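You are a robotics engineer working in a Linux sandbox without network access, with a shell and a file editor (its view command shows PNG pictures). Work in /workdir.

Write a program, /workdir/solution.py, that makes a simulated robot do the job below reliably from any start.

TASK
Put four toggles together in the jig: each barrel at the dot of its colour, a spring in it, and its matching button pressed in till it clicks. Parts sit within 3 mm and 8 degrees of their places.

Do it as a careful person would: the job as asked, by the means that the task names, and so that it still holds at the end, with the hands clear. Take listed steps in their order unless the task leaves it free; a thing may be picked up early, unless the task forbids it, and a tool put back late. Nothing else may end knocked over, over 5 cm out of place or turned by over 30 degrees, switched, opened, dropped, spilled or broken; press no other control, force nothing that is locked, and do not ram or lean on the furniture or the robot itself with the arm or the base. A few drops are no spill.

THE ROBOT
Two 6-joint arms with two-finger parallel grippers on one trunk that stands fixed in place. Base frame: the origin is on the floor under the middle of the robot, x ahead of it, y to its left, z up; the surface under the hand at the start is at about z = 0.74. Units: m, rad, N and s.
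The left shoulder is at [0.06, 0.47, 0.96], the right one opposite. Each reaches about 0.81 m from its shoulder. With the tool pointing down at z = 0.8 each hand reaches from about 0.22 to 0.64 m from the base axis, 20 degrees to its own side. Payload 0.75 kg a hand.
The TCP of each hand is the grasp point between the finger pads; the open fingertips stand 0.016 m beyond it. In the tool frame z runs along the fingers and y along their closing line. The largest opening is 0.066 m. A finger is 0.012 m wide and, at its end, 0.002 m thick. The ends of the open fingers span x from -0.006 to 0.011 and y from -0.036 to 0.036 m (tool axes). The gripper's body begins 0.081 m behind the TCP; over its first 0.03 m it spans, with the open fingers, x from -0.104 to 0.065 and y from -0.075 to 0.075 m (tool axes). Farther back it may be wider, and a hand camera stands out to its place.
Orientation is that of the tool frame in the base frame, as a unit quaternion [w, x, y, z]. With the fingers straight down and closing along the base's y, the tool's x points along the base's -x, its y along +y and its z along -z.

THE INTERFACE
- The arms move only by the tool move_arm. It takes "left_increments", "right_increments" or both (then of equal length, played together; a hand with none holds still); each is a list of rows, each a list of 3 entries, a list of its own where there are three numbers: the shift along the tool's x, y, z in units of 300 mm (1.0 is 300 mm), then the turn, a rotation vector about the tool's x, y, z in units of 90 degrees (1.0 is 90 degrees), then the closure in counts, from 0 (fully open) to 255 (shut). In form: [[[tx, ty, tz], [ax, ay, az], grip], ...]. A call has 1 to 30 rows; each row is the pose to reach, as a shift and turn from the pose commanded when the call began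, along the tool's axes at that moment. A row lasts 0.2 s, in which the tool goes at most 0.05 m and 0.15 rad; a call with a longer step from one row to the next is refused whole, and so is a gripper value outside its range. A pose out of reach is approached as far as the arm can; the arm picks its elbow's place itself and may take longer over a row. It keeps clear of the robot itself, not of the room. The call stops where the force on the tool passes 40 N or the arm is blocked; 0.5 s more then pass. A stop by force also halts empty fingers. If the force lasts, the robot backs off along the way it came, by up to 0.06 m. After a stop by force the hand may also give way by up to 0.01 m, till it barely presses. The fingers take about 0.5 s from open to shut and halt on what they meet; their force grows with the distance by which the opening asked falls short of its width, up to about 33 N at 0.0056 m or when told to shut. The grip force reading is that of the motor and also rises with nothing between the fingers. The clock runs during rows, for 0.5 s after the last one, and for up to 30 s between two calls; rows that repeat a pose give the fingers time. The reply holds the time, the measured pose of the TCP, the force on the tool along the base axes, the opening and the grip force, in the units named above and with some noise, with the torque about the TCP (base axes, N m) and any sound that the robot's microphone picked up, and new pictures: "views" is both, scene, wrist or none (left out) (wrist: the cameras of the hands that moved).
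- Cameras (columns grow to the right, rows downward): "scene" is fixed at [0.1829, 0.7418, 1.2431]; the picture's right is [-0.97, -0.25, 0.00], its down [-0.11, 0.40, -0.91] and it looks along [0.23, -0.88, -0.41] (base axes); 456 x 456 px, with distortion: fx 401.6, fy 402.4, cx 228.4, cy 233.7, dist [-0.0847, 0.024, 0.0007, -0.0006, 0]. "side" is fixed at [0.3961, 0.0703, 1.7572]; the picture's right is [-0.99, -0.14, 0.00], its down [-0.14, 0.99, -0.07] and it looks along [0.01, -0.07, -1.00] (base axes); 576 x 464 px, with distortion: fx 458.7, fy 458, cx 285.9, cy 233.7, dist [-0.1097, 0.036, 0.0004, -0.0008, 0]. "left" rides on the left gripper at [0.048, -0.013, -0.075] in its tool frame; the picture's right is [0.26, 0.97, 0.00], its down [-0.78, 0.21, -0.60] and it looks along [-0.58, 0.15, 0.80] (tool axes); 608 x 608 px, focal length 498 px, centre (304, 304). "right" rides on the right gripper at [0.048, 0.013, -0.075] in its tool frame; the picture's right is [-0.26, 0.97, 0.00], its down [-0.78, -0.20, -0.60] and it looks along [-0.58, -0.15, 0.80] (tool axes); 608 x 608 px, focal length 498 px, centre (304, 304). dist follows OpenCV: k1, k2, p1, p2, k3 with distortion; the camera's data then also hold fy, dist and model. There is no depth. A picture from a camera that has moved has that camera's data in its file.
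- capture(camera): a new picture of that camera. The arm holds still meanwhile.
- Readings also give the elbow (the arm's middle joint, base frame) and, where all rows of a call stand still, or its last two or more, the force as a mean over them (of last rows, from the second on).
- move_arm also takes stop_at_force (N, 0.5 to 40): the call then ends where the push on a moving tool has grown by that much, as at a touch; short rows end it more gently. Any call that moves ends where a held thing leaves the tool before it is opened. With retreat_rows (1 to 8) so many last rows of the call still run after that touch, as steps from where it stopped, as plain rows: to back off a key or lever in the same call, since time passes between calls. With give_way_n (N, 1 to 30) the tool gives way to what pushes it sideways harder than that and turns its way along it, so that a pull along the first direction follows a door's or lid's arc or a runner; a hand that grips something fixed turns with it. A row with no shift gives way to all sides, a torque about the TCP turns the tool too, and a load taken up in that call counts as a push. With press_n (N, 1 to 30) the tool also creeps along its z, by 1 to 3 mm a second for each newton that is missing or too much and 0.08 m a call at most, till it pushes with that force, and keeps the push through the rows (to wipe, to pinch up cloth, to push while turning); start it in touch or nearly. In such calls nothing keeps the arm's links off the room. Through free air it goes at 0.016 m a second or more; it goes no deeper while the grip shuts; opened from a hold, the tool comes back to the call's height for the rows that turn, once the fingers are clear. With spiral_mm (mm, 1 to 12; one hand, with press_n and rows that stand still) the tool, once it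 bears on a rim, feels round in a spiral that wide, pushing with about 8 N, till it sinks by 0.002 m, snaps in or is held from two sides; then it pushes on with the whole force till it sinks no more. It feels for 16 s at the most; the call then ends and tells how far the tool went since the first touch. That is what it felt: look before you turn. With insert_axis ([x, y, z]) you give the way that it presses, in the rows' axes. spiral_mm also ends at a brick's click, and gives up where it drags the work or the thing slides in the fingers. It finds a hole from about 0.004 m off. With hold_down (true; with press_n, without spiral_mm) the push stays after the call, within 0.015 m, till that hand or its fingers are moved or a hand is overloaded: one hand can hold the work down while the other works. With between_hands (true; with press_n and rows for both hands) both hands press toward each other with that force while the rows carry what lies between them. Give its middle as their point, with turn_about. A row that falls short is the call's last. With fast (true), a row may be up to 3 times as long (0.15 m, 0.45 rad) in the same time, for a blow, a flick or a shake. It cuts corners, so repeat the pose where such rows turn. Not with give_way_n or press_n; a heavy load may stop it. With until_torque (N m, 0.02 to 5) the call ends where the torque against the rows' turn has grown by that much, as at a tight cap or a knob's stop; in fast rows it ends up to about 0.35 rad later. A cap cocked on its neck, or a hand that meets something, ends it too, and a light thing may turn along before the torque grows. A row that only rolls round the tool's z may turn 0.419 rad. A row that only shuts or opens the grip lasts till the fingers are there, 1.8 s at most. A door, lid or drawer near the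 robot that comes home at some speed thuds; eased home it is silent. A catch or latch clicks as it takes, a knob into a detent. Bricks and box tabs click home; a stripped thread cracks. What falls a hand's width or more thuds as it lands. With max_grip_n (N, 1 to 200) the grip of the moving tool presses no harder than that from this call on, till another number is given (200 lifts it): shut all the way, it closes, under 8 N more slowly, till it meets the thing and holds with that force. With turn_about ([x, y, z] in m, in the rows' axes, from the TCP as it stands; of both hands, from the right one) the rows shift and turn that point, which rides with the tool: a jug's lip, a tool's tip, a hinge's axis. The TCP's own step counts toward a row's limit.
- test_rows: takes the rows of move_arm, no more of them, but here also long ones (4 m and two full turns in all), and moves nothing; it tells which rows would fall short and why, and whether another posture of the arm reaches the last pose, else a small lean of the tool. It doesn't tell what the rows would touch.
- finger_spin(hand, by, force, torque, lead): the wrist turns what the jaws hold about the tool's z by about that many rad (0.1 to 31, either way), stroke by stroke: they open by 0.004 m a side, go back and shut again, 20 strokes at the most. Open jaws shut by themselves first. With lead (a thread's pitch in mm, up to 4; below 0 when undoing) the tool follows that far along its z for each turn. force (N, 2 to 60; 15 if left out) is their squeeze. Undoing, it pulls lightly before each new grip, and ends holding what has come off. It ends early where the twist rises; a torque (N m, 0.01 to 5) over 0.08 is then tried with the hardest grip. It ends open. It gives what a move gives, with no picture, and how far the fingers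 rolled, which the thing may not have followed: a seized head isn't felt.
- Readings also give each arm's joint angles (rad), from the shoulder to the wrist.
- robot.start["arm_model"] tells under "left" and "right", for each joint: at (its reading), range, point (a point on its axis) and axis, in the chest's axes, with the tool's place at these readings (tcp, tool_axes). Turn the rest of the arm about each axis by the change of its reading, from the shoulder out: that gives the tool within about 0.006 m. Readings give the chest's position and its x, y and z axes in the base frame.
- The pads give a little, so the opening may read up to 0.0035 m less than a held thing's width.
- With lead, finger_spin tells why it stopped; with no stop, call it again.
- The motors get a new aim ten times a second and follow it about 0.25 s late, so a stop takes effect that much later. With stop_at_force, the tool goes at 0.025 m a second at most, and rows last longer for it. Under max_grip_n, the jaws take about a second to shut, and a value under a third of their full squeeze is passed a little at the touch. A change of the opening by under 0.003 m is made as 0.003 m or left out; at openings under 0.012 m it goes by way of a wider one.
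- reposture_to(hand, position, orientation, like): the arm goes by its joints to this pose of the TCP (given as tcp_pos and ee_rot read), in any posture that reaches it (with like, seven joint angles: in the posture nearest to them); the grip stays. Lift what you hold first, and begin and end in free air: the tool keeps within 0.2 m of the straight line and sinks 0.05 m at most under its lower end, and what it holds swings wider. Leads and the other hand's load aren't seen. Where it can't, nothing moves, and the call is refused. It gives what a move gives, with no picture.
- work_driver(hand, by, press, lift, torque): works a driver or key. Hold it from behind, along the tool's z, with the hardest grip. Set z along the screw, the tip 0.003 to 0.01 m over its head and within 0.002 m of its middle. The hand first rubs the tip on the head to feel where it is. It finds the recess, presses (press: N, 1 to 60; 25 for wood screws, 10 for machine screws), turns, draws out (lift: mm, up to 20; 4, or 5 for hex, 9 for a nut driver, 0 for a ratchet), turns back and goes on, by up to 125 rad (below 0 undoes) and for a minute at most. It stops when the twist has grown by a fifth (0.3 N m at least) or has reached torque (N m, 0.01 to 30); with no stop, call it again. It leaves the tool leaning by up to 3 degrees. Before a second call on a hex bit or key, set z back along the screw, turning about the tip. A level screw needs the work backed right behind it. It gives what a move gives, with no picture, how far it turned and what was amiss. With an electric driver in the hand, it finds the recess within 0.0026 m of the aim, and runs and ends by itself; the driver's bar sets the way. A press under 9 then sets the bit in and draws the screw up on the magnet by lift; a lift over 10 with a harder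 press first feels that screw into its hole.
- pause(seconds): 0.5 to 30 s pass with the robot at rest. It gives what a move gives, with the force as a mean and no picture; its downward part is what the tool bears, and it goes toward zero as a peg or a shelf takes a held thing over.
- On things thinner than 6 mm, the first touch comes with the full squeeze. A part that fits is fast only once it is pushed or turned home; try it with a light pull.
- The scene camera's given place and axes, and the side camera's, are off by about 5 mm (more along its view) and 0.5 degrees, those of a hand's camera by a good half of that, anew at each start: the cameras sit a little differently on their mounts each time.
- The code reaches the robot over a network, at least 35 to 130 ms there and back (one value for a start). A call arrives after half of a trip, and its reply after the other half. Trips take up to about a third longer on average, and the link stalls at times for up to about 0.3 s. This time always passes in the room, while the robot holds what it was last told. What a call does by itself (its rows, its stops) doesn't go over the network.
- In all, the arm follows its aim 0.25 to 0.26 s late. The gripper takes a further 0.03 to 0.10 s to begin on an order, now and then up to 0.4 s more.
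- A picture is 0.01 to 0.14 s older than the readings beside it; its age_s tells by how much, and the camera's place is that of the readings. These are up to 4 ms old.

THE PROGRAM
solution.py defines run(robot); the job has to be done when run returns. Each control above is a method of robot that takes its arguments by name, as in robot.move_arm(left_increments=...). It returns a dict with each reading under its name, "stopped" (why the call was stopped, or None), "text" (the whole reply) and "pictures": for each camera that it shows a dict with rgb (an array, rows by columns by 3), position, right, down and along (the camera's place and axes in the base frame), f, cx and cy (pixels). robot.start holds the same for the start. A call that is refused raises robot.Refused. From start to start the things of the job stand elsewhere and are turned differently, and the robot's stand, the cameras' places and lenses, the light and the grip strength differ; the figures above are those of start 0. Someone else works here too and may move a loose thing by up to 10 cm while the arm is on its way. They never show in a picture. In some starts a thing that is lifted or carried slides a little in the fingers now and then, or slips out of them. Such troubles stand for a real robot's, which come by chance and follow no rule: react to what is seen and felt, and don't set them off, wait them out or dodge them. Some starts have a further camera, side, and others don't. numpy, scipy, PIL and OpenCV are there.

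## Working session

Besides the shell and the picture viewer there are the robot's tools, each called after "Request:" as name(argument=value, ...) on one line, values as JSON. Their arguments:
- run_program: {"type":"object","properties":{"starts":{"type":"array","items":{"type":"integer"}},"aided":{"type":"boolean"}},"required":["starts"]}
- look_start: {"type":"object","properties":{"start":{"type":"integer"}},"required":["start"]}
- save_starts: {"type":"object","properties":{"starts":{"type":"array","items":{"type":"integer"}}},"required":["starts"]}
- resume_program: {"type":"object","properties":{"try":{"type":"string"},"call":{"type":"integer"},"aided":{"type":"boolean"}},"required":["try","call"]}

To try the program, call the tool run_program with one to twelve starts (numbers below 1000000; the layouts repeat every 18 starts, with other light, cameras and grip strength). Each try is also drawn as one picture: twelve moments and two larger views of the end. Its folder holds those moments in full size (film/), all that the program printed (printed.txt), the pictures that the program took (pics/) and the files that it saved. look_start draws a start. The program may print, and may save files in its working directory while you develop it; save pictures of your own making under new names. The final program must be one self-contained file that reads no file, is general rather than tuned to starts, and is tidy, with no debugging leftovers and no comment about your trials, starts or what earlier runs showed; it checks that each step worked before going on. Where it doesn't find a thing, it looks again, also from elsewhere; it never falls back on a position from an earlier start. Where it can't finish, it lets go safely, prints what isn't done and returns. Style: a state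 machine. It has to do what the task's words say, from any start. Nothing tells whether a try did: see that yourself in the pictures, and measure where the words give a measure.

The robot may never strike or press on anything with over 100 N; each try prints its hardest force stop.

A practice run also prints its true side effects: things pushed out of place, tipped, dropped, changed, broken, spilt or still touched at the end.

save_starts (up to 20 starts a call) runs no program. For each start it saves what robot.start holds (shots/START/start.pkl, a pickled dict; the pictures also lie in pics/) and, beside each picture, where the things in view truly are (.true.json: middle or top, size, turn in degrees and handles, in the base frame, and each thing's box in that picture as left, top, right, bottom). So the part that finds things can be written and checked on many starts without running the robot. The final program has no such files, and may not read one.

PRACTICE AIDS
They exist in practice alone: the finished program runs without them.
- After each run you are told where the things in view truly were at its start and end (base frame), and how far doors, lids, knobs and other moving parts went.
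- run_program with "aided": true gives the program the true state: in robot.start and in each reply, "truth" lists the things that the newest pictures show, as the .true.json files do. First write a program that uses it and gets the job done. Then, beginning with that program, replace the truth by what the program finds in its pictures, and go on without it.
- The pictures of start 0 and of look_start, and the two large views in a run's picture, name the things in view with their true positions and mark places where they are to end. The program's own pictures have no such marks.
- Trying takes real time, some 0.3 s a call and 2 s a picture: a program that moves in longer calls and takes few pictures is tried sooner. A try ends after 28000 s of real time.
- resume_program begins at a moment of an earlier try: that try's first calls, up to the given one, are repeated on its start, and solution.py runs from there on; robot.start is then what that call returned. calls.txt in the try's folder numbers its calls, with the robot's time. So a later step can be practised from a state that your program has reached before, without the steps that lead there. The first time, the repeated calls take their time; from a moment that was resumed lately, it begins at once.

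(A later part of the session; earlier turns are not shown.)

```bash
cd /workdir && cat jigfit.py fingfit.py shapefit.py t7.py t14.py sheet.py mont.py
```

```text
from vis import *
import sys
PITCH=0.052
def jigmodel(s):
    a,b,c,r,d,xf,xn,hl,dz,c2=np.array(s)*1e-3
    P=[];T=[]
    for k in range(4):
        y=(1.5-k)*PITCH
        V=np.array([[b,a-c],[b-c2,a],[-b+c2,a],[-b,a-c],[-b,-a+c],[-b+c2,-a],[b-c2,-a],[b,-a+c]]); V=np.c_[V[:,0],V[:,1]+y,np.zeros(8)]
        p,t=polyedges(V,[2,4,2,6,2,4,2,6],trim=0.25);P.append(p);T.append(t)
        p,t=circ([-d,y,dz],r,24);P.append(p);T.append(t)
    p,t=polyedges([[xf,hl,0],[-xn,hl,0],[-xn,-hl,0],[xf,-hl,0]],[12,40,12,40],trim=0.04);P.append(p);T.append(t)
    return np.vstack(P),np.vstack(T)
S0=[14.2,10.6,4.8,9,26,24,40,104,0.2,4.8]
def blobs(rgb):
    h=cv2.cvtColor(cv2.GaussianBlur(rgb,(0,0),1),cv2.COLOR_RGB2HSV).astype(int); H,S,V=h[...,0],h[...,1],h[...,2]; out=[]
    for k,m in enumerate([((H<5)|(H>170))&(S>120),(H>19)&(H<35)&(S>120),(H>50)&(H<90)&(S>80),(H>100)&(H<125)&(S>110)]):
        n,l,st,ce=cv2.connectedComponentsWithStats((m&(V>90)).astype('u1'))
        out+=[(k,ce[i],st[i,4]) for i in range(1,n) if st[i,4]>100]
    return out
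def fitjig(p,J,s):
    R0,t0=camof(p); img=prep(p['rgb']); fm=fingers(p['rgb']); t0=t0-J
    D=np.array([[-s[4]*1e-3,(1.5-k)*PITCH,0] for k in range(4)]); uv=proj(R0,t0,D); B=blobs(p['rgb']); best=[]
    for k,c,a in B:
        sh=c-uv[k]
        if np.linalg.norm(sh)>90: continue
        m=[(kk,cc) for kk,cc,aa in B if np.linalg.norm(cc-uv[kk]-sh)<25 and not at(fm,cc[None])[0]]
        if len(set(x[0] for x in m))==len(m)>len(best): best=m
    if len(best)<2: return None
    def pose(x): return rv(x[:3])@R0,t0+x[3:]
    x=least_squares(lambda x:np.r_[np.concatenate([proj(*pose(x),D[k])-c for k,c in best])/2,x[:3]/0.05,x[3:]/0.007],np.zeros(6)).x
    P,T=jigmodel(s)
    for L in (10,10,7,5,3,3):
        uv,n=normals(*pose(x),P,T); d,g=search(img,uv,n,L); ok=(g>8)&(at(fm,uv)==0); q=(uv+n*d[:,None])[ok]; n=n[ok]
        r=least_squares(lambda x:np.r_[((proj(*pose(x),P[ok])-q)*n).sum(1),x[:3]/0.1,x[3:]/0.02],x,loss='cauchy',f_scale=L/6); x=r.x
    return pose(x),ok,q,n,np.median(np.abs(r.fun))
if __name__=='__main__':
    JJ={'004_start0':[0.539,-0.012,0.76],'004_start3':[0.448,0.04,0.76],'004_start7':[0.535,-0.147,0.76]}
    s=np.array(S0,float)
    for it in range(3):
        F=[]
        for run,J in JJ.items():
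            for e,c,p in pics(run):
                f=fitjig(p,np.array(J),s)
                if f and f[4]<0.8 and f[1].sum()>130: F.append((run,e,c,p,f))
        n=len(F)
        # eliminate per-view poses, solve for shape
        for sub in range(2):
            A=[];b=[]
            P,_=jigmodel(s); dP=[(jigmodel(s+np.eye(10)[i]*0.01)[0]) for i in range(10)]
            for run,e,c,p,((R,t),ok,q,nn,_) in F:
                res=lambda R,t,P:((proj(R,t,P[ok])-q)*nn).sum(1)
                r=res(R,t,P); w=1/np.sqrt(1+(r/0.5)**2)
                Js=np.array([(res(R,t,d)-r)/0.01 for d in dP]).T*w[:,None]
                Jp=np.array([(res(rv(np.eye(6)[i,:3]*1e-5)@R,t+np.eye(6)[i,3:]*1e-5,P)-r)/1e-5 for i in range(6)]).T*w[:,None]
                Q,_=np.linalg.qr(Jp); A.append(Js-Q@(Q.T@Js)); b.append(r*w-Q@(Q.T@(r*w)))
            s=s-np.linalg.lstsq(np.vstack(A),np.concatenate(b),rcond=None)[0]
        print(n,s.round(2),np.median([f[4][4] for f in F]))
    pickle.dump([(run,c,e['cp'],e['cR'],{k:v for k,v in e['o'].items() if k not in('pictures','truth')},camof(p),f[0]) for run,e,c,p,f in F],open('jigposes.pkl','wb'))
from vis import *
from sheet import S
def mount0(h):
    s=-1 if h=='left' else 1
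    a=np.array([-0.048,-0.013*s,0.0667]); a=np.array([-0.5772,-0.1528*s,0.8022]); a/=np.linalg.norm(a); r=np.cross(a,[0,0,1.]); r/=np.linalg.norm(r); r*=np.sign(r[1])
    return np.c_[r,np.cross(a,r),a],np.array([0.048,0.013*s,-0.075])
def fmodel(s,w):
    xa,xb,zt,sa,t,cx,cy,y0,ay,dz=s; P=[];T=[]
    for sg in (-1,1):
        y=w*500+y0
        for a,b,n in (([xa,y,zt+dz],[xa-sa*45,y+ay*45,zt+dz-45],24),([xa,y,zt+dz],[xb,y,zt],8),([xb,y+t,zt],[xb+cx*22,y+t+cy*22,zt-22],14)):
            p,tt=polyedges(np.array([a,b])*[1e-3,sg*1e-3,1e-3],n,closed=False,trim=0.12 if n==8 else 0.05);P.append(p);T.append(tt)
    return np.vstack(P),np.vstack(T)
def cam(h,x):
    M,c=mount0(h); return rv(x[3:])@M,c+x[:3]
def coarse(rgb,h,s,w):
    V=np.log(cv2.GaussianBlur(rgb,(0,0),2).max(2).astype('f4').clip(45,130)); P,T=fmodel(s,w); best=(-9,None)
    uv,n=normals(*cam(h,np.zeros(6)),P,T); sg=np.ones(len(P)); sg[:24]=1; 
    ctr=np.where(np.arange(len(P))<46,-1,1); sg=np.sign(n[:,0]*-ctr); sg[32:46]=-np.sign(n[32:46,1]); sg[78:]=-np.sign(n[78:,1])
    for d in np.mgrid[-9:9.1:1,-9:9.1:1,-9:9.1:1.5].reshape(3,-1).T*1e-3:
        x=np.r_[mount0(h)[0]@d,0,0,0]; u=proj(*cam(h,x),P); sc=(at(V,u+5*n*sg[:,None])-at(V,u-5*n*sg[:,None])).mean()
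        if sc>best[0]: best=(sc,x)
    return best[1]
if __name__=='__main__':
    G=[]
    for i in range(18):
        st=S(i)
        for h in ('left','right'): G.append((h,[(st['pictures'][h]['rgb'],st[h+'_gripper_width'])]))
    L=pickle.load(open('runs/005_start0/log.pkl','rb'))
    G[0][1].extend([(e['o']['pictures']['left']['rgb'],e['o']['left_gripper_width']) for e in L if e['tag']=='open'][:4])
    s=np.array([-2.6,7.3,16.3,0.35,1.6,0.1,0.65,0,0.09,0.]); X=np.array([coarse(v[0][0],h,s,v[0][1]) for h,v in G])
    imgs=[[np.log(prep(r).clip(30,255))*80 for r,w in v] for h,v in G]
    for Ls in (14,10,8,5,3,3):
        M=[]
        for k,(h,v) in enumerate(G):
            for (r,w),img in zip(v,imgs[k]):
                P,T=fmodel(s,w); uv,n=normals(*cam(h,X[k]),P,T); d,g=search(img,uv,n,Ls); ok=g>15; M.append((k,h,w,ok,(uv+n*d[:,None])[ok],n[ok]))
        def res(z):
            s=z[:10];X=z[10:].reshape(-1,6)*1e-3; cache={}
            return np.concatenate([((proj(*cam(h,X[k]),cache.setdefault(w,fmodel(s,w)[0] if w not in cache else 0)[ok])-q)*n).sum(1)/0.5 for k,h,w,ok,q,n in M]+[(X/[.0025,.0025,.0025,.004,.004,.004]).ravel()])
        z,fun,H=gn(res,np.r_[s,X.ravel()*1e3],scale=Ls,iters=3,eps=1e-4,nprior=X.size); s=z[:10]; X=z[10:].reshape(-1,6)*1e-3
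        print(s.round(3),np.median(np.abs(fun))*.5)
    print((X[[0,1,6,7,14,15]]*[1e3,1e3,1e3,57,57,57]).round(2)); print((X*[1e3,1e3,1e3,57,57,57]).std(0),mount0('left'))
from vis import *
from devlib import CAL0
def sup(a,b,n,k=48):
    t=(np.arange(k))*2*np.pi/k; c,s=np.cos(t),np.sin(t); r=(np.abs(c)**n+np.abs(s)**n)**(-1/n); return np.c_[a*r*c,b*r*s]
def box(a,b,k=6):
    V=np.array([[a,-b],[a,b],[-a,b],[-a,-b]]); return np.vstack([V[i]+(V[(i+1)%4]-V[i])*s for i in range(4) for s in np.arange(k)/k])
def prism(O,z0,z1,eye,sel=None,nv=10):
    d=np.roll(O,-1,0)-O; mid=O+d/2; T=np.c_[d/np.linalg.norm(d,axis=1,keepdims=True),0*d[:,0]]
    if sel is None:
        fr=((eye[:2]-mid)*np.c_[d[:,1],-d[:,0]]).sum(1)>0; sel=(fr|(eye[2]>z1),fr|(eye[2]<z0),np.nonzero(fr!=np.roll(fr,1))[0])
    a,b,v=sel; zs=np.linspace(z0,z1,nv+2)[1:-1]
    P=[np.c_[mid,0*d[:,0]+z1][a],np.c_[mid,0*d[:,0]+z0][b]]+[np.c_[np.tile(O[i],(nv,1)),zs] for i in v]
    return np.vstack(P),np.vstack([T[a],T[b]]+[np.tile([0,0,1.],(nv,1)) for i in v]),sel
def barrel(s,eye,sel=None):
    a,b,n,H,ca,cb,hr,hz=s; sel=sel or [None,None]
    P,T,s0=prism(sup(b,a,n),-H,0,eye*1e3,sel[0]); p,t=polyedges(np.c_[box(cb,ca,1),np.zeros(4)],[8,6,8,6])
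    u=np.arange(16)*np.pi/8; sg=np.sign(eye[0]) if sel[1] is None else sel[1]
    h=np.c_[0*u+sg*b,hr*np.cos(u),hr*np.sin(u)-hz]; ht=np.c_[0*u,-np.sin(u),np.cos(u)]
    return np.vstack([P,p,h])*1e-3,np.vstack([T,t,ht]),[s0,sg]
def button(s,eye,sel=None):
    a,b,n,H,ca,cb,hr,hz,bev=s; sel=sel or [None,None,None]
    P,T,s0=prism(sup(b,a,n),-H,-bev,eye*1e3,sel[0],nv=4)
    if sel[0] is None:
        s0=(s0[0]&~s0[1],s0[1],s0[2]); P,T,s0=prism(sup(b,a,n),-H,-bev,eye*1e3,s0,nv=4)
    p,t,s1=prism(box(cb,ca),-21,-13,eye*1e3,sel[2],nv=6)
    u=np.arange(16)*np.pi/8; sg=np.sign(eye[0]) if sel[1] is None else sel[1]
    h=np.c_[0*u+sg*cb,hr*np.cos(u),hr*np.sin(u)-hz]; ht=np.c_[0*u,-np.sin(u),np.cos(u)]
    return np.vstack([P,p[-12:],h])*1e-3,np.vstack([T,t[-12:],ht]),[s0,sg,s1]
def Rz(d): return rv([0,0,np.radians(d)])
def run(model,s,V,fixed,name):
    views=[]
    for p,h,pos,yaw in V:
        R,t,_,_=truecam(p,h,CAL0[h]); Ro=Rz(yaw+90); R=Ro.T@R; t=Ro.T@(t-pos); img=prep(p['rgb']); fm=fingers(p['rgb'])
        gx,gy=cv2.Sobel(cv2.GaussianBlur(img,(0,0),1.5),-1,1,0),cv2.Sobel(cv2.GaussianBlur(img,(0,0),1.5),-1,0,1)
        P,T,sel=model(s,t); best=(0,0)
        for d in np.mgrid[-8:8.1:.5,-8:8.1:.5,-9:9.1:3].reshape(3,-1).T*1e-3:
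            uv,n=normals(R,t+R@d,P,T); sc=np.sqrt(np.linalg.norm(at(gx,uv)*n[:,:1]+at(gy,uv)*n[:,1:],axis=1)*(at(fm,uv)==0)).mean()
            if sc>best[0]: best=(sc,d)
        views.append([R,t,img,fm,p['rgb'],np.r_[0,0,0,R@best[1]]])
    s0=np.array(s,float); s=s0.copy(); ns=len(s)
    for L in (6,5,4,3,2,2):
        M=[]
        for R,t,img,fm,rgb,x in views:
            Rc,tc=rv(x[:3])@R,rv(x[:3])@(t+x[3:]); P,T,sel=model(s,tc); uv,n=normals(Rc,tc,P,T); d,g=search(img,uv,n,L); ok=(g>4)&(at(fm,uv)==0); M.append((sel,ok,(uv+n*d[:,None])[ok],n[ok]))
        def res(z):
            out=[]
            for k,(v,(sel,ok,q,n)) in enumerate(zip(views,M)):
                x=z[ns+6*k:ns+6*k+6]; Rc,tc=rv(x[:3])@v[0],rv(x[:3])@(v[1]+x[3:]); out.append(((proj(Rc,tc,model(z[:ns],tc,sel)[0][ok])-q)*n).sum(1)/.5)
            return np.concatenate(out+[(z[ns:].reshape(-1,6)/[.004,.004,.03,.02,.02,.02]).ravel(),(z[:ns]-s0)/fixed])
        z,r,H=gn(res,np.concatenate([s]+[v[5] for v in views]),scale=L/1.5,iters=3,nprior=ns+6*len(views)); s=z[:ns]
        for k,v in enumerate(views): v[5]=z[ns+6*k:ns+6*k+6]
    print(name,s.round(2),np.median(np.abs(r))*.5); ims=[]
    for R,t,img,fm,rgb,x in views:
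        print('  ',np.degrees(x[:3]).round(1),(x[3:]*1e3).round(1),end='')
        Rc,tc=rv(x[:3])@R,rv(x[:3])@(t+x[3:]); uv=proj(Rc,tc,model(s,tc)[0]); im=cv2.resize(rgb,None,fx=3,fy=3,interpolation=cv2.INTER_CUBIC); draw(im,uv,k=3)
        c=(uv.max(0)+uv.min(0))*1.5; n=int(np.ptp(uv,axis=0).max()*3.4); ims.append(cv2.resize(cv2.getRectSubPix(im,(n,n),tuple(map(float,c))),(365,365),interpolation=cv2.INTER_AREA))
    print(); return np.hstack((ims+[ims[0]*0]*5)[:5])
if __name__=='__main__':
    A=[p for e,c,p in pics('002_start0')]; B={e['tag']:p for e,c,p in pics('006_start0')}; yb=np.array([.399,.172,.774])
    a=run(barrel,[13,9.5,4,34,9.2,6.7,3.7,10],[(A[2],'left',yb,-70),(A[3],'left',yb,-70),(B['b_pre'],'left',yb,-70),(B['b_at'],'left',yb,-70),(A[1],'left',yb,-70)],np.array([3,3,3,.001,3,3,3,3]),'barrel')
    gb=np.array([.415,-.146,.773]); yb=np.array([.458,-.167,.773])
    b=run(button,[11.5,8,4,7,8.7,6.2,3.7,16,.5],[(A[11],'right',gb,-116),(A[12],'right',gb,-116),(A[11],'right',yb,-116),(A[12],'right',yb,-116),(A[10],'right',yb,-116)],np.array([.001,3,3,3,3,3,3,3,.3]),'button')
    cv2.imwrite('pics/a.png',np.vstack([a,b])[...,::-1])
from vis import *
from devlib import *
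import sys
D=pickle.load(open('jigposes.pkl','rb'))
JJ={'004_start0':[0.539,-0.012,0.76],'004_start3':[0.448,0.04,0.76],'004_start7':[0.535,-0.147,0.76]}
rows={}
for run,h,cp,cR,o,(Rr,tr),(Rt,tt) in D:
    p=np.array(o[h+'_tcp_pos']);R=Rq(o[h+'_ee_rot'])
    rows.setdefault(run,{}).setdefault(h,[]).append((p,R,Rr,tr,Rt,tt,ik(h,cp,cR)))
def grav(h,q):
    q=q*SG[h]; A=ry(q[1]); e=A@[0.0595,0,0.3]; A=A@ry(q[2]); w=e+A[:,2]*0.3; B=A@rz(q[3]); C=B@ry(q[4]); c=w+C[:,2]*0.1
    m=[(0.8,e*0.6),(0.7,(e+w)/2),(1.0,c)]
    g=np.array([0,0,-1.])
    T=lambda ax,o,ms:sum(mm*ax@np.cross(x-o,g) for mm,x in ms)
    return np.array([0,T(np.array([0,1.,0]),0*e,m),T(np.array([0,1.,0]),e,m[1:]),T(A[:,2],w,m[2:]),T(B[:,1],w,m[2:]),0])*SG[h]
for mode in ('off','grav','grav+back'):
  print(mode)
  for run,hh in rows.items():
    data={}
    for h,r in hh.items():
        M=Rot.from_matrix([R.T@Rr for p,R,Rr,*_ in r]).mean().as_matrix(); c=np.mean([R.T@(tr-p) for p,R,Rr,tr,*_ in r],0)
        data[h]=(M,c,[(q:=ik(h,p,Rr@M.T),grav(h,q),np.tanh((qc-q)/0.002),Rt,tt) for p,R,Rr,tr,Rt,tt,qc in r])
    def res(x,raw=False):
        out=[];J=JJ[run]+x[:3];pr=[x[:3]/0.05,[x[3]/0.05]]
        for i,(h,(M,c,r)) in enumerate(data.items()):
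            y=x[4+24*i:28+24*i]
            pr+=[y[:6]/0.05,y[6:9]/0.003,y[9:12]/0.005,y[12:18]/(0.3 if mode!='off' else 1e-6),y[18:24]/(0.02 if 'back' in mode else 1e-6)]
            for q,g,sg,Rt,tt in r:
                p,R=fk(h,q+y[:6]+y[12:18]*g+y[18:24]*sg); Rc=R@rv(y[9:12])@M; tc=p+R@(c+y[6:9])
                # error of the jig as seen from the camera
                a=Rc.T@(J-tc); b=Rt.T@(-tt*(1+x[3]))
                out.append(np.r_[Rt@(a-b)*1e3,np.degrees(Rot.from_matrix(Rt@Rc.T).as_rotvec())])
        out=np.array(out)
        return out if raw else np.r_[(out/[.5,.5,.5,.2,.2,.2]).ravel(),np.concatenate(pr)]
    x=least_squares(res,np.zeros(52),x_scale=0.01,loss='soft_l1',max_nfev=25).x
    o=res(x,True); print(run,'J',JJ[run]+x[:3],'scale',x[3].round(4),'rms',np.sqrt((o**2).mean(0)).round(2))
    for i in range(2):
        y=x[4+24*i:28+24*i]; print('   off',np.degrees(y[:6]).round(1),'mnt',(y[6:9]*1e3).round(1),np.degrees(y[9:12]).round(1),'g',y[13:17].round(3),'b',np.degrees(y[18:]).round(2))
from devlib import *
import json,glob
for i in range(18):
    T={}
    for f in glob.glob(f'shots/{i}/pics/*.true.json'):
        for t in json.load(open(f))['things']: T[t['name']]=t
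    for n,ref in (('oval cord lock',(0.5,-.282)),('strap buckle',(.36,-.282)),('white cord reel',(.468,.37)),('orange cord reel',(.529,.37))):
        if n in T: J=np.array([0.54,-0.01])+np.array(T[n]['centre'][:2])-ref
    out=[]
    for kind in ('barrel','button'):
      for k,c in enumerate(('red','yellow','green','blue')):
        t=T.get(f'{c} toggle {kind}')
        if not t: out.append('?'); continue
        pk=np.array([J[0],J[1]+(1.5-k)*.052,0.785]); best=None
        for tilt in range(0,56,5):
          for h in ('left','right'):
            for py in (0,90,-90,180):
              for fl in (0,180):
                ok=True
                for pt,yaw in ((pk,py),(np.array(t['centre'])+[0,0,.01],t['yaw']+90+py+fl)):
                    R=Rz(yaw)@Ry(-tilt)@DOWN
                    for up in (0,0.04):
                        q=ik(h,tcp(pt+[0,0,up],R),R)
                        if q is None or q[2]<0.55 or not .25<q[4]<2.1 or abs(q[5])>2.95: ok=False
                if ok and (best is None or tilt+(12 if py%180 else 0)<best[0]): best=(tilt+(12 if py%180 else 0),f'{h[0]}{tilt}/{py}')
        out.append(best[1] if best else '--')
    print(i,J.round(2),' '.join(f'{o:8}' for o in out))
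import pickle,sys,numpy as np,cv2,json
def S(i): return pickle.load(open(f'shots/{i}/start.pkl','rb'))
if __name__=='__main__':
  for g in range(3):
    rows=[]
    for i in range(g*6,g*6+6):
        s=S(i); P=s['pictures']
        print(i,list(P),s['left_tcp_pos'],s['right_tcp_pos'],s['chest position'])
        im=np.hstack([cv2.resize(P[c]['rgb'],(456,456),interpolation=cv2.INTER_AREA) for c in ['right','left']])
        cv2.putText(im,str(i),(5,25),0,1,(255,0,255),2)
        rows.append(im)
    im=np.vstack([np.hstack(rows[k:k+2]) for k in (0,2,4)])
    cv2.imwrite(f'pics/sheet{g}.png',im[...,::-1])
import sys,pickle,cv2,numpy as np,glob
run=sys.argv[1] if sys.argv[1]!='-' else sorted(glob.glob('runs/*'))[-1][5:]
L=pickle.load(open(f'runs/{run}/log.pkl','rb')); tags=sys.argv[3:]; sz=int(sys.argv[2]); ims=[]
for e in L:
    for c,p in (e['o'].get('pictures') or {}).items():
        if not tags or any(e['tag'].startswith(t) for t in tags):
            im=cv2.resize(p['rgb'],(sz,sz),interpolation=cv2.INTER_AREA); cv2.putText(im,e['tag'],(5,sz-10),0,.7,(255,0,255),2); ims.append(im)
n=1830//sz
while len(ims)%n and len(ims)>n: ims.append(ims[0]*0)
cv2.imwrite('pics/a.png',np.vstack([np.hstack(ims[k:k+n]) for k in range(0,len(ims),n)])[...,::-1])
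```

```bash
cd /workdir && cat solution.py; ls runs; cat shots/0/pics/*side*.true.json | head -c 3000
```

```text
import numpy as np, pickle, time
from scipy.spatial.transform import Rotation as Rot
np.set_printoptions(precision=4,suppress=True,linewidth=200)
DOWN=np.array([[-1.,0,0],[0,1,0],[0,0,-1]])
def Rq(q): return Rot.from_quat([q[1],q[2],q[3],q[0]]).as_matrix()
def Rz(d): return Rot.from_euler('z',d,degrees=True).as_matrix()
def Ry(d): return Rot.from_euler('y',d,degrees=True).as_matrix()
def Rx(d): return Rot.from_euler('x',d,degrees=True).as_matrix()
LOG=[]; VERB=0
class Arm:
    def __init__(s,robot,h):
        s.r=robot; s.h=h; s.last=robot.start
        s.cp=np.array(s.last[h+'_tcp_pos']); s.cR=Rq(s.last[h+'_ee_rot']); s.g=0
    @property
    def p(s): return np.array(s.last[s.h+'_tcp_pos'])
    @property
    def R(s): return Rq(s.last[s.h+'_ee_rot'])
    def go(s,p=None,R=None,g=None,step=0.03,hold=1,tag='',**kw):
        p=s.cp if p is None else np.array(p,float); R=s.cR if R is None else R
        if g is not None: s.g=g
        d=s.cR.T@(p-s.cp); w=Rot.from_matrix(s.cR.T@R).as_rotvec()
        n=int(max(1,np.ceil(np.linalg.norm(d)/step),np.ceil(np.linalg.norm(w)/0.12)))
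        n=min(n,30-hold)
        rows=[[list(d*min(1,k/n)/0.3),list(w*min(1,k/n)/(np.pi/2)),int(s.g)] for k in range(1,n+1+hold)]
        o=s.r.move_arm(**{s.h+'_increments':rows},**kw)
        s.last=o; s.cp=p; s.cR=R
        if VERB: print(tag,s.h,'t%.1f'%o['time'],'cmd',p,'err mm',(s.p-p)*1e3,'rot',np.degrees(Rot.from_matrix(s.R@R.T).as_rotvec()).round(2),'F',o[s.h+'_ft_force'],'w',o[s.h+'_gripper_width'],o[s.h+'_gripper_force'],o['stopped'] or '')
        LOG.append(dict(tag=tag,h=s.h,cp=p,cR=R,o=o))
        return o
    def snap(s,tag=''):
        o=s.r.capture(camera=s.h)
        LOG.append(dict(tag=tag,h=s.h,cp=s.cp,cR=s.cR,o=o,last=s.last))
        return o
def dump(): pickle.dump(LOG,open('log.pkl','wb'))
L1=np.hypot(0.0595,0.3); BETA=np.arctan2(0.0595,0.3); L2=0.3; L3=0.2
SH={'left':np.array([0.06,0.47,0.96]),'right':np.array([0.06,-0.47,0.96])}
SG={'left':np.array([-1,1,1,-1,1,-1.]),'right':np.ones(6)}
def rz(a): c,s=np.cos(a),np.sin(a); return np.array([[c,-s,0],[s,c,0],[0,0,1]])
def ry(a): c,s=np.cos(a),np.sin(a); return np.array([[c,0,s],[0,1,0],[-s,0,c]])
def fk(h,q):
    q=np.asarray(q)*SG[h]; A=rz(q[0])@ry(q[1]); p=SH[h]+A@[0.0595,0,0.3]; A=A@ry(q[2]); p=p+A[:,2]*L2
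    A=A@rz(q[3])@ry(q[4])@rz(q[5]); return p+A[:,2]*L3,A
def ik(h,p,R):
    W=np.asarray(p)-R[:,2]*L3-SH[h]; D=np.linalg.norm(W)
    c=(D*D-L1*L1-L2*L2)/(2*L1*L2)
    if c>1: return None
    e=np.arccos(c); f=np.arctan2(W[1],W[0]); up=np.arctan2(np.hypot(W[0],W[1]),W[2])-np.arctan2(L2*np.sin(e),L1+L2*np.cos(e))
    M=(rz(f)@ry(up+e)).T@R
    return np.array([f,up-BETA,e+BETA,np.arctan2(M[1,2],M[0,2]),np.arccos(M[2,2]),np.arctan2(M[2,1],-M[2,0])])*SG[h]
def qread(o,h): return np.delete(np.array(o[h+'_joint angles']),2)
def camlook(h,target,R,dist):
    """TCP position that puts target on the camera's axis at dist"""
    s=-1 if h=='left' else 1
    c=np.array([0.048,0.013*s,-0.075]); a=np.array([-0.58,-0.15*s,0.80]); a/=np.linalg.norm(a)
    return np.asarray(target)-R@(c+a*dist)
def jac(h,q):
    p,R=fk(h,q); J=np.zeros((6,6))
    for j in range(6):
        p2,R2=fk(h,q+np.eye(6)[j]*1e-6); J[:3,j]=(p2-p)/1e-6; J[3:,j]=Rot.from_matrix(R2@R.T).as_rotvec()/1e-6
    return J
CAL0={'left':(np.radians([-0.9,0.2,-0.1,2.3,-1.7,-1.8]),np.array([-3.7,3,1.2])*1e-3,np.radians([.4,.6,0])),
      'right':(np.radians([0.3,0.2,0,-0.3,-2.5,1.9]),np.array([-5.3,-.3,3.9])*1e-3,np.radians([-.3,.3,0]))}
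class JArm:
    def __init__(s,robot,h,off):
        s.r=robot; s.h=h; s.last=robot.start; s.off=off; s.qc=s.q; s.g=0
    @property
    def q(s): return ik(s.h,np.array(s.last[s.h+'_tcp_pos']),Rq(s.last[s.h+'_ee_rot']))
    @property
    def pose(s): return fk(s.h,s.q+s.off)
    def play(s,qs,tag='',g=None,**kw):
        if g is not None: s.g=g
        p0,R0=fk(s.h,s.qc); rows=[]
        for q in qs:
            p,R=fk(s.h,q); rows.append([list(R0.T@(p-p0)/0.3),list(Rot.from_matrix(R0.T@R).as_rotvec()/(np.pi/2)),int(s.g)])
        o=s.r.move_arm(**{s.h+'_increments':rows},**kw); s.last=o; s.qc=np.array(qs[-1])
        extra=[l for l in o['text'].split('\n') if not l.startswith(('time','left_','right_','chest')) and 'allow' not in l]
        if extra or o['stopped']: print(tag,o['time'],extra,o['stopped'])
        LOG.append(dict(tag=tag,h=s.h,qc=s.qc,q=s.q,o=o,g=s.g)); return o
    def to(s,q,speed=0.06,hold=1,**kw):
        n=int(max(1,np.ceil(np.abs(q-s.qc).max()/speed))); qs=[s.qc+(q-s.qc)*min(1,k/n) for k in range(1,n+1+hold)]
        while len(qs)>30: s.play(qs[:25]); qs=qs[25:]
        return s.play(qs,**kw)
    def go(s,p,R,fix=2,views=None,**kw):
        qt=ik(s.h,p,R)-s.off
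        lag=np.array([0,-0.011,0.005,0,-0.004,0]); band=np.array([.002,.014,.007,.003,.003,.003])
        s.to(qt+lag+band*np.sign(qt-s.q),**kw)
        for k in range(fix):
            e=qt-s.q
            s.to(np.where(np.abs(e)>0.002,qt+lag+band*np.sign(e)*(1+0.15*k),s.q+lag),speed=0.01,**kw)
        if views: s.play([s.qc],views=views,tag=kw.get('tag',''))
    def see(s,tag=''):
        o=s.r.capture(camera=s.h); LOG.append(dict(tag=tag,h=s.h,qc=s.qc,q=s.q,o=o,g=s.g,last=s.last)); return o
TIP=np.array([0.003,0,0.0145])
def tcp(pt,R): return np.asarray(pt)-R@TIP
class CArm(JArm):
    @property
    def q(s):
        q=qread(s.last,s.h); p,R=fk(s.h,q); J=jac(s.h,q)[:3]
        return q+J.T@np.linalg.solve(J@J.T+np.eye(3)*0.01,np.array(s.last[s.h+'_tcp_pos'])-p)
    @property
    def tip(s): p,R=s.pose; return p+R@TIP
    def line(s,p,R,step=0.02,hold=1,**kw):
        p0,R0=fk(s.h,s.qc); w=Rot.from_matrix(R0.T@R).as_rotvec(); n=int(max(1,np.ceil(np.linalg.norm(p-p0)/step),np.ceil(np.linalg.norm(w)/0.12)))
        qs=[ik(s.h,p0+(p-p0)*min(1,k/n),R0@Rot.from_rotvec(w*min(1,k/n)).as_matrix()) for k in range(1,n+1+hold)]
        while len(qs)>30: s.play(qs[:25]); qs=qs[25:]
        return s.play(qs,**kw)
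    def cmd(s,pt,R): return fk(s.h,ik(s.h,tcp(pt,R),R)-s.off)
    def mv(s,pt,R,up=0,**kw):
        p,Rc=s.cmd(pt,R); return s.line(p+[0,0,up],Rc,**kw)
    def down(s,pt,R,tol=0.0005,tries=6,h=0.012,**kw):
        s.corr=np.array([0,0,-0.002])
        for k in range(tries):
            s.mv(pt+s.corr,R,up=h+0.008); s.mv(pt+s.corr,R,step=0.005,hold=2)
            e=s.tip-pt; print('  down',(e*1e3).round(1),end='')
            if np.hypot(*e[:2])<tol and abs(e[2])<0.0015: break
            s.corr-=e*0.7
        print()
    def sink(s,pt,R,dz,**kw):
        for z in dz:
            o=s.mv(pt+s.corr-[0,0,z],R,step=0.002,hold=2,**kw); print('   sink',z,((s.tip-pt)*1e3).round(1),o[s.h+'_ft_force'],o[s.h+'_gripper_width'])
    def grip(s,g,n=4,**kw):
        o=s.play([s.qc]*n,g=g,**kw); print('grip',g,o[s.h+'_gripper_width'],o[s.h+'_gripper_force']); return o
def show(o,name):
    print([(t['name'],t['centre'],t['yaw'],t['tilt']) for t in o['truth'] if name in t['name']])
def run(robot):
    L=CArm(robot,'left',CAL0['left'][0]); R=CArm(robot,'right',CAL0['right'][0])
    A=np.array; oL=A([6.8,.9,-3])*1e-3; oR=A([8.5,-.8,-4.3])*1e-3
    R.mv([0.3,-0.5,0.95],DOWN)
    for name,b,yaw,k,tilt in (('yellow',[0.399,0.172,0.766],20,1,33),('red',[0.504,0.196,0.766],-8,0,22)):
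        T=Ry(-tilt)@DOWN; G=Rz(yaw)@T; b=A(b)+oL; pk=A([0.5452,-0.0102+(1.5-k)*.052,0.7548])
        L.mv(b+[0,0,0.08],G,g=80); L.down(b+[0,0,0.02],G,tries=2); L.sink(b+[0,0,0.02],G,[0.02]); 
        L.grip(255); L.mv(b+[0,0,0.07],G); show(L.see('b_held'),name+' toggle barrel')
        L.mv(pk+[0,0,0.07],T)
        hv=pk+[0,0,0.026+0.003]
        L.down(hv,T); show(L.see('b_hover'),name+' toggle barrel')
        L.sink(hv,T,[0.006,0.012,0.016,0.02])
        L.grip(110); L.mv(pk+[0,0,0.06],T); show(L.see('b_done'),name+' toggle barrel')
    for s,k,dy in (([0.394,0.058,0.758],1,0),([0.387,0.023,0.758],0,0.002)):
        pk=A([0.5452,-0.0102+(1.5-k)*.052,0.7548])
        T=Rz(-40)@Ry(-25)@DOWN; s=A(s)+oL; G=Rz(-12)@Ry(-25)@DOWN
        L.mv(s+[0,0,0.07],G,g=160); L.down(s+[0,0,0.012],G,tries=3); L.sink(s+[0,0,0.012],G,[0.012]); L.see('s_at')
        L.grip(255,views='wrist',tag='s_grip',max_grip_n=8 if k else 200,n=8); L.mv(s+[0,0,0.07],G); show(L.see('s_held'),'toggle spring')
        hv=pk+[0,dy,0.022+0.013+0.003]
        L.mv(pk+[0,0,0.08],T); L.down(hv,T); show(L.see('s_hover'),'toggle spring')
        L.sink(hv,T,[0.005,0.010]); L.see('s_in'); L.grip(185); L.mv(pk+[0,0,0.08],T,g=100); L.mv(pk+[0.02,0,0.06],Rz(-40)@Ry(-25)@DOWN); show(L.see('s_done'),'toggle spring')
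    L.mv([0.3,0.5,0.95],DOWN)
    T=Ry(-45)@DOWN; G=Rz(-26)@T; b=A([0.458,-0.167,0.769])+oR; pk=A([0.5452,-0.0102+.026,0.7548])
    R.mv(b+[0,0,0.08],G,g=110); R.down(b+[0,0,0.012],G,tries=3); R.sink(b+[0,0,0.012],G,[0.012]); 
    R.grip(255); R.mv(b+[0,0,0.07],G); show(R.see('u_held'),'yellow toggle button')
    hv=pk+[0,0,0.022+0.024+0.003]
    R.mv(pk+[0,0,0.09],T); R.down(hv,T); show(R.see('u_hover'),'yellow toggle b')
    R.sink(hv,T,[0.005,0.01,0.014,0.018,0.022,0.026,0.03]); show(R.see('u_in'),'yellow toggle b')
    R.grip(110); R.mv(pk+[0,0,0.06],T); show(R.see('u_done'),'yellow toggle b')
    dump()
002_start0
003_start0
004_start0
004_start3
004_start7
005_start0
006_start0
007_start0
{"time_s": 0.0, "things": [{"name": "red toggle barrel", "centre": [0.504, 0.196, 0.757], "size": [0.026, 0.019, 0.034], "yaw": -98.0, "tilt": 0, "foot_top_z": [0.74, 0.774], "box": [221, 311, 234, 325]}, {"name": "toggle spring", "centre": [0.394, 0.058, 0.753], "size": [0.011, 0.011, 0.017], "yaw": -102.0, "tilt": 0, "foot_top_z": [0.745, 0.762]}, {"name": "yellow toggle barrel", "centre": [0.399, 0.172, 0.757], "size": [0.026, 0.019, 0.034], "yaw": -70.0, "tilt": 0, "foot_top_z": [0.74, 0.774], "box": [273, 311, 282, 322]}, {"name": "toggle spring", "centre": [0.387, 0.023, 0.753], "size": [0.011, 0.011, 0.017], "yaw": -102.0, "tilt": 0, "foot_top_z": [0.745, 0.762]}, {"name": "green toggle barrel", "centre": [0.318, 0.016, 0.757], "size": [0.026, 0.019, 0.034], "yaw": -69.0, "tilt": 0, "foot_top_z": [0.74, 0.774], "box": [319, 242, 331, 254]}, {"name": "toggle spring", "centre": [0.379, -0.012, 0.753], "size": [0.011, 0.011, 0.017], "yaw": -102.0, "tilt": 0, "foot_top_z": [0.745, 0.762]}, {"name": "blue toggle barrel", "centre": [0.308, -0.032, 0.757], "size": [0.026, 0.019, 0.034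], "yaw": 36.0, "tilt": 0, "foot_top_z": [0.74, 0.774], "box": [325, 221, 339, 234]}, {"name": "toggle spring", "centre": [0.371, -0.047, 0.753], "size": [0.011, 0.011, 0.017], "yaw": -102.0, "tilt": 0, "foot_top_z": [0.745, 0.762]}, {"name": "red toggle button", "centre": [0.394, -0.189, 0.759], "size": [0.023, 0.016, 0.028], "yaw": -116.0, "tilt": 0, "foot_top_z": [0.745, 0.773], "box": [298, 146, 309, 158]}, {"name": "yellow toggle button", "centre": [0.458, -0.167, 0.759], "size": [0.023, 0.016, 0.028], "yaw": -116.0, "tilt": 0, "foot_top_z": [0.745, 0.773], "box": [268, 151, 278, 163]}, {"name": "green toggle button", "centre": [0.415, -0.146, 0.759], "size": [0.023, 0.016, 0.028], "yaw": -116.0, "tilt": 0, "foot_top_z": [0.745, 0.773], "box": [286, 163, 296, 175]}, {"name": "blue toggle button", "centre": [0.437, -0.21, 0.759], "size": [0.023, 0.016, 0.028], "yaw": -116.0, "tilt": 0, "foot_top_z": [0.745, 0.773], "box": [281, 134, 290, 146]}, {"name": "spring holder", "centre": [0.383, 0.005, 0.744], "size": [0.15, 0.04, 0.009], "yaw": -102.0, "tilt": 0, "foot_top_z": [0.74, 0.749], "box": [275, 205, 317, 275]}, {"name": "button holder", "centre": [0.426, -0.178, 0.745], "size": [0.092, 0.092, 0.01], "yaw": -116.0, "tilt": 0, "foot_top_z": [0.74, 0.75], "box": [260, 128, 317, 185]}, {"name": "strap buckle", "centre": [0.36, -0.282, 0.746], "size": [0.034, 0.048, 0.012], "yaw": -82.0, "tilt": 0, "foot_top_z": [0.74, 0.752], "box": [314, 111, 329, 124]}, {"name": "oval cord lock", "centre": [0.5, -0.282, 0.746], "size": [0.032, 0.019, 0.013], "yaw": -160.0, "tilt": 0, "foot_top_z": [0.74, 0.753], "box": [255, 103, 269, 112]}]}
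```

View /workdir/start0/pics/000_side.png

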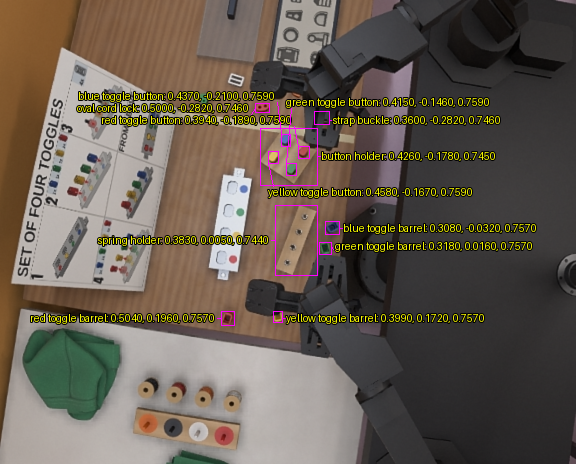

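View /workdir/start0/pics/000_scene.png

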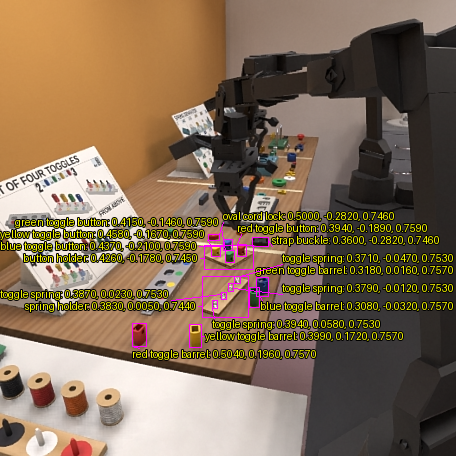

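```bash
cd /workdir && python3 mont.py 007_start0 456 b_held b_hover b_done s_at s_held s_hover s_done u_ && cat runs/007_start0/printed.txt | head -120
```

```text
  down [ 2.8 -1.8  4.6]  down [ 1.1 -0.6  1.2]
   sink 0.02 [  0.2   0.7 -20.2] [0.2, -0.1, 1.8] 0.045
grip 255 0.025 33.2
[('yellow toggle barrel', [0.396, 0.177, 0.818], -70.0, 2)]
  down [-0.3 -2.1  2.9]  down [-0.3 -1.4  0.5]  down [-0.1 -0.3 -1.3]
[('yellow toggle barrel', [0.537, 0.016, 0.778], -90.0, 1)]
   sink 0.006 [ 0.1 -0.2 -5. ] [-1.0, -0.6, 1.8] 0.025
   sink 0.012 [  0.2   0.2 -12.5] [-3.0, 3.8, 1.6] 0.025
   sink 0.016 [  0.7  -0.  -13.6] [-2.6, 3.9, 4.8] 0.025
   sink 0.02 [  1.5  -0.4 -14. ] [-8.6, 9.5, 9.6] 0.025
grip 110 0.038 0.0
[('yellow toggle barrel', [0.539, 0.015, 0.765], -90.0, 0)]
  down [ 1.6 -3.4  3. ]  down [-0.3 -1.   1.9]
   sink 0.02 [ -0.   -0.8 -20. ] [0.8, -1.8, 1.2] 0.0449
grip 255 0.0248 32.8
[('red toggle barrel', [0.5, 0.199, 0.815], -98.0, 2)]
  down [ 3.3 -0.8  3.9]  down [-0.6 -0.4 -1.9]  down [-0.8 -0.6 -1. ]  down [-1.  -0.5  1.4]  down [-1.2 -0.4  0.1]  down [ 0.7 -1.7  2.3]
[('red toggle barrel', [0.539, 0.066, 0.781], -90.0, 0)]
   sink 0.006 [-1.   0.1 -5.2] [1.3, -1.6, 0.3] 0.0248
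   sink 0.012 [ -0.8   0.8 -12.4] [-1.9, 3.3, 2.3] 0.0248
   sink 0.016 [ -0.6   1.1 -14. ] [-4.2, 2.9, 3.6] 0.0248
   sink 0.02 [  0.5   0.3 -14.1] [-6.2, 4.2, 8.3] 0.0248
grip 110 0.0378 0.0
[('red toggle barrel', [0.539, 0.068, 0.765], -90.0, 0)]
  down [ 3.7 -1.5  4.6]  down [ 0.3 -0.3  0.9]
   sink 0.012 [  0.2   0.5 -11. ] [-0.8, -0.2, 1.7] 0.0248
grip 255 0.0101 13.6
[('toggle spring', [0.39, 0.064, 0.812], -102.0, 1), ('toggle spring', [0.385, 0.026, 0.753], -101.0, 0), ('toggle spring', [0.378, -0.009, 0.753], -101.0, 0), ('toggle spring', [0.371, -0.044, 0.753], -101.0, 0)]
  down [ 0.5 -2.8  5.2]  down [-0.4 -1.3 -0.4]  down [-0.2  0.  -0.9]
[('toggle spring', [0.538, 0.015, 0.791], -130.0, 1), ('toggle spring', [0.385, 0.026, 0.753], -101.0, 0), ('toggle spring', [0.378, -0.009, 0.753], -101.0, 0), ('toggle spring', [0.371, -0.044, 0.753], -101.0, 0)]
   sink 0.005 [ 0.1 -0.2 -4.1] [1.6, -1.7, 1.2] 0.0101
   sink 0.01 [ 0.3 -0.3 -9.1] [0.4, -0.4, 2.0] 0.0101
grip 185 0.0181 0.0
[('toggle spring', [0.538, 0.016, 0.759], -147.0, 0), ('toggle spring', [0.385, 0.026, 0.753], -101.0, 0), ('toggle spring', [0.378, -0.009, 0.753], -101.0, 0), ('toggle spring', [0.371, -0.044, 0.753], -101.0, 0)]
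  down [ 1.8 -2.6  4.5]  down [0.1 0.3 1.1]
   sink 0.012 [  0.3   0.7 -11.6] [0.2, -0.7, 2.0] 0.0254
grip 255 0.0097 33.2
[('toggle spring', [0.538, 0.016, 0.759], -147.0, 0), ('toggle spring', [0.382, 0.031, 0.81], -106.0, 3), ('toggle spring', [0.377, -0.006, 0.753], -100.0, 0), ('toggle spring', [0.37, -0.042, 0.753], -100.0, 0)]
  down [ 0.9 -1.7  4.6]  down [-0.3 -1.3  0.5]  down [-0.3 -0.9  0.9]  down [-0.2 -0.6  1. ]  down [ 0.2 -0.1 -0. ]
[('toggle spring', [0.538, 0.016, 0.759], -147.0, 0), ('toggle spring', [0.537, 0.071, 0.79], -134.0, 1), ('toggle spring', [0.377, -0.006, 0.753], -100.0, 0), ('toggle spring', [0.37, -0.042, 0.753], -100.0, 0)]
   sink 0.005 [ 0.1  0.1 -5.2] [-0.6, 0.3, 1.5] 0.0097
   sink 0.01 [ 0.8 -0.3 -9.6] [1.4, -0.4, 2.6] 0.0097
grip 185 0.0178 0.5
[('toggle spring', [0.538, 0.016, 0.759], -147.0, 0), ('toggle spring', [0.538, 0.069, 0.759], -132.0, 0), ('toggle spring', [0.377, -0.006, 0.753], -100.0, 0), ('toggle spring', [0.37, -0.042, 0.753], -100.0, 0)]
  down [1.4 0.8 1.5]  down [1.3 0.3 1.1]  down [ 0.5 -0.4  1. ]
   sink 0.012 [ -1.2  -2.4 -13.7] [-2.9, -2.3, 2.4] 0.038
grip 255 0.0218 33.2
[('yellow toggle button', [0.457, -0.17, 0.822], -116.0, 0)]
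  down [ 2.4 -0.2  1.8]  down [ 1.6 -1.2 -0.2]  down [-0.6 -0.6 -2.4]  down [-0.8 -0.2 -0.1]  down [-0.4  0.9  2.2]  down [-0.5  0.8  0.1]
[('yellow toggle barrel', [0.538, 0.016, 0.765], -90.0, 0), ('yellow toggle button', [0.536, 0.016, 0.801], -91.0, 1)]
   sink 0.005 [-0.1  1.7 -3. ] [1.1, 1.6, 1.1] 0.0218
   sink 0.01 [ 0.1  1.8 -7. ] [1.0, 1.3, 1.6] 0.0218
   sink 0.014 [ -0.8   0.4 -14.4] [-3.7, -4.1, 1.1] 0.0218
   sink 0.018 [  0.    0.1 -17.6] [-4.9, -5.8, 2.9] 0.0218
   sink 0.022 [  0.9   1.  -17.7] [-3.3, -3.1, 4.9] 0.0218
   sink 0.026 [  2.2   2.  -17.8] [-3.4, -4.4, 6.9] 0.0218
 217.2 ['heard: snap'] None
   sink 0.03 [  2.9   1.5 -19.1] [-7.8, -8.6, 10.2] 0.0218
[('yellow toggle barrel', [0.539, 0.017, 0.765], -90.0, 1), ('yellow toggle button', [0.539, 0.017, 0.782], -90.0, 1)]
grip 110 0.0378 0.0
[('yellow toggle barrel', [0.539, 0.017, 0.765], -90.0, 0), ('yellow toggle button', [0.539, 0.017, 0.782], -90.0, 0)]
```

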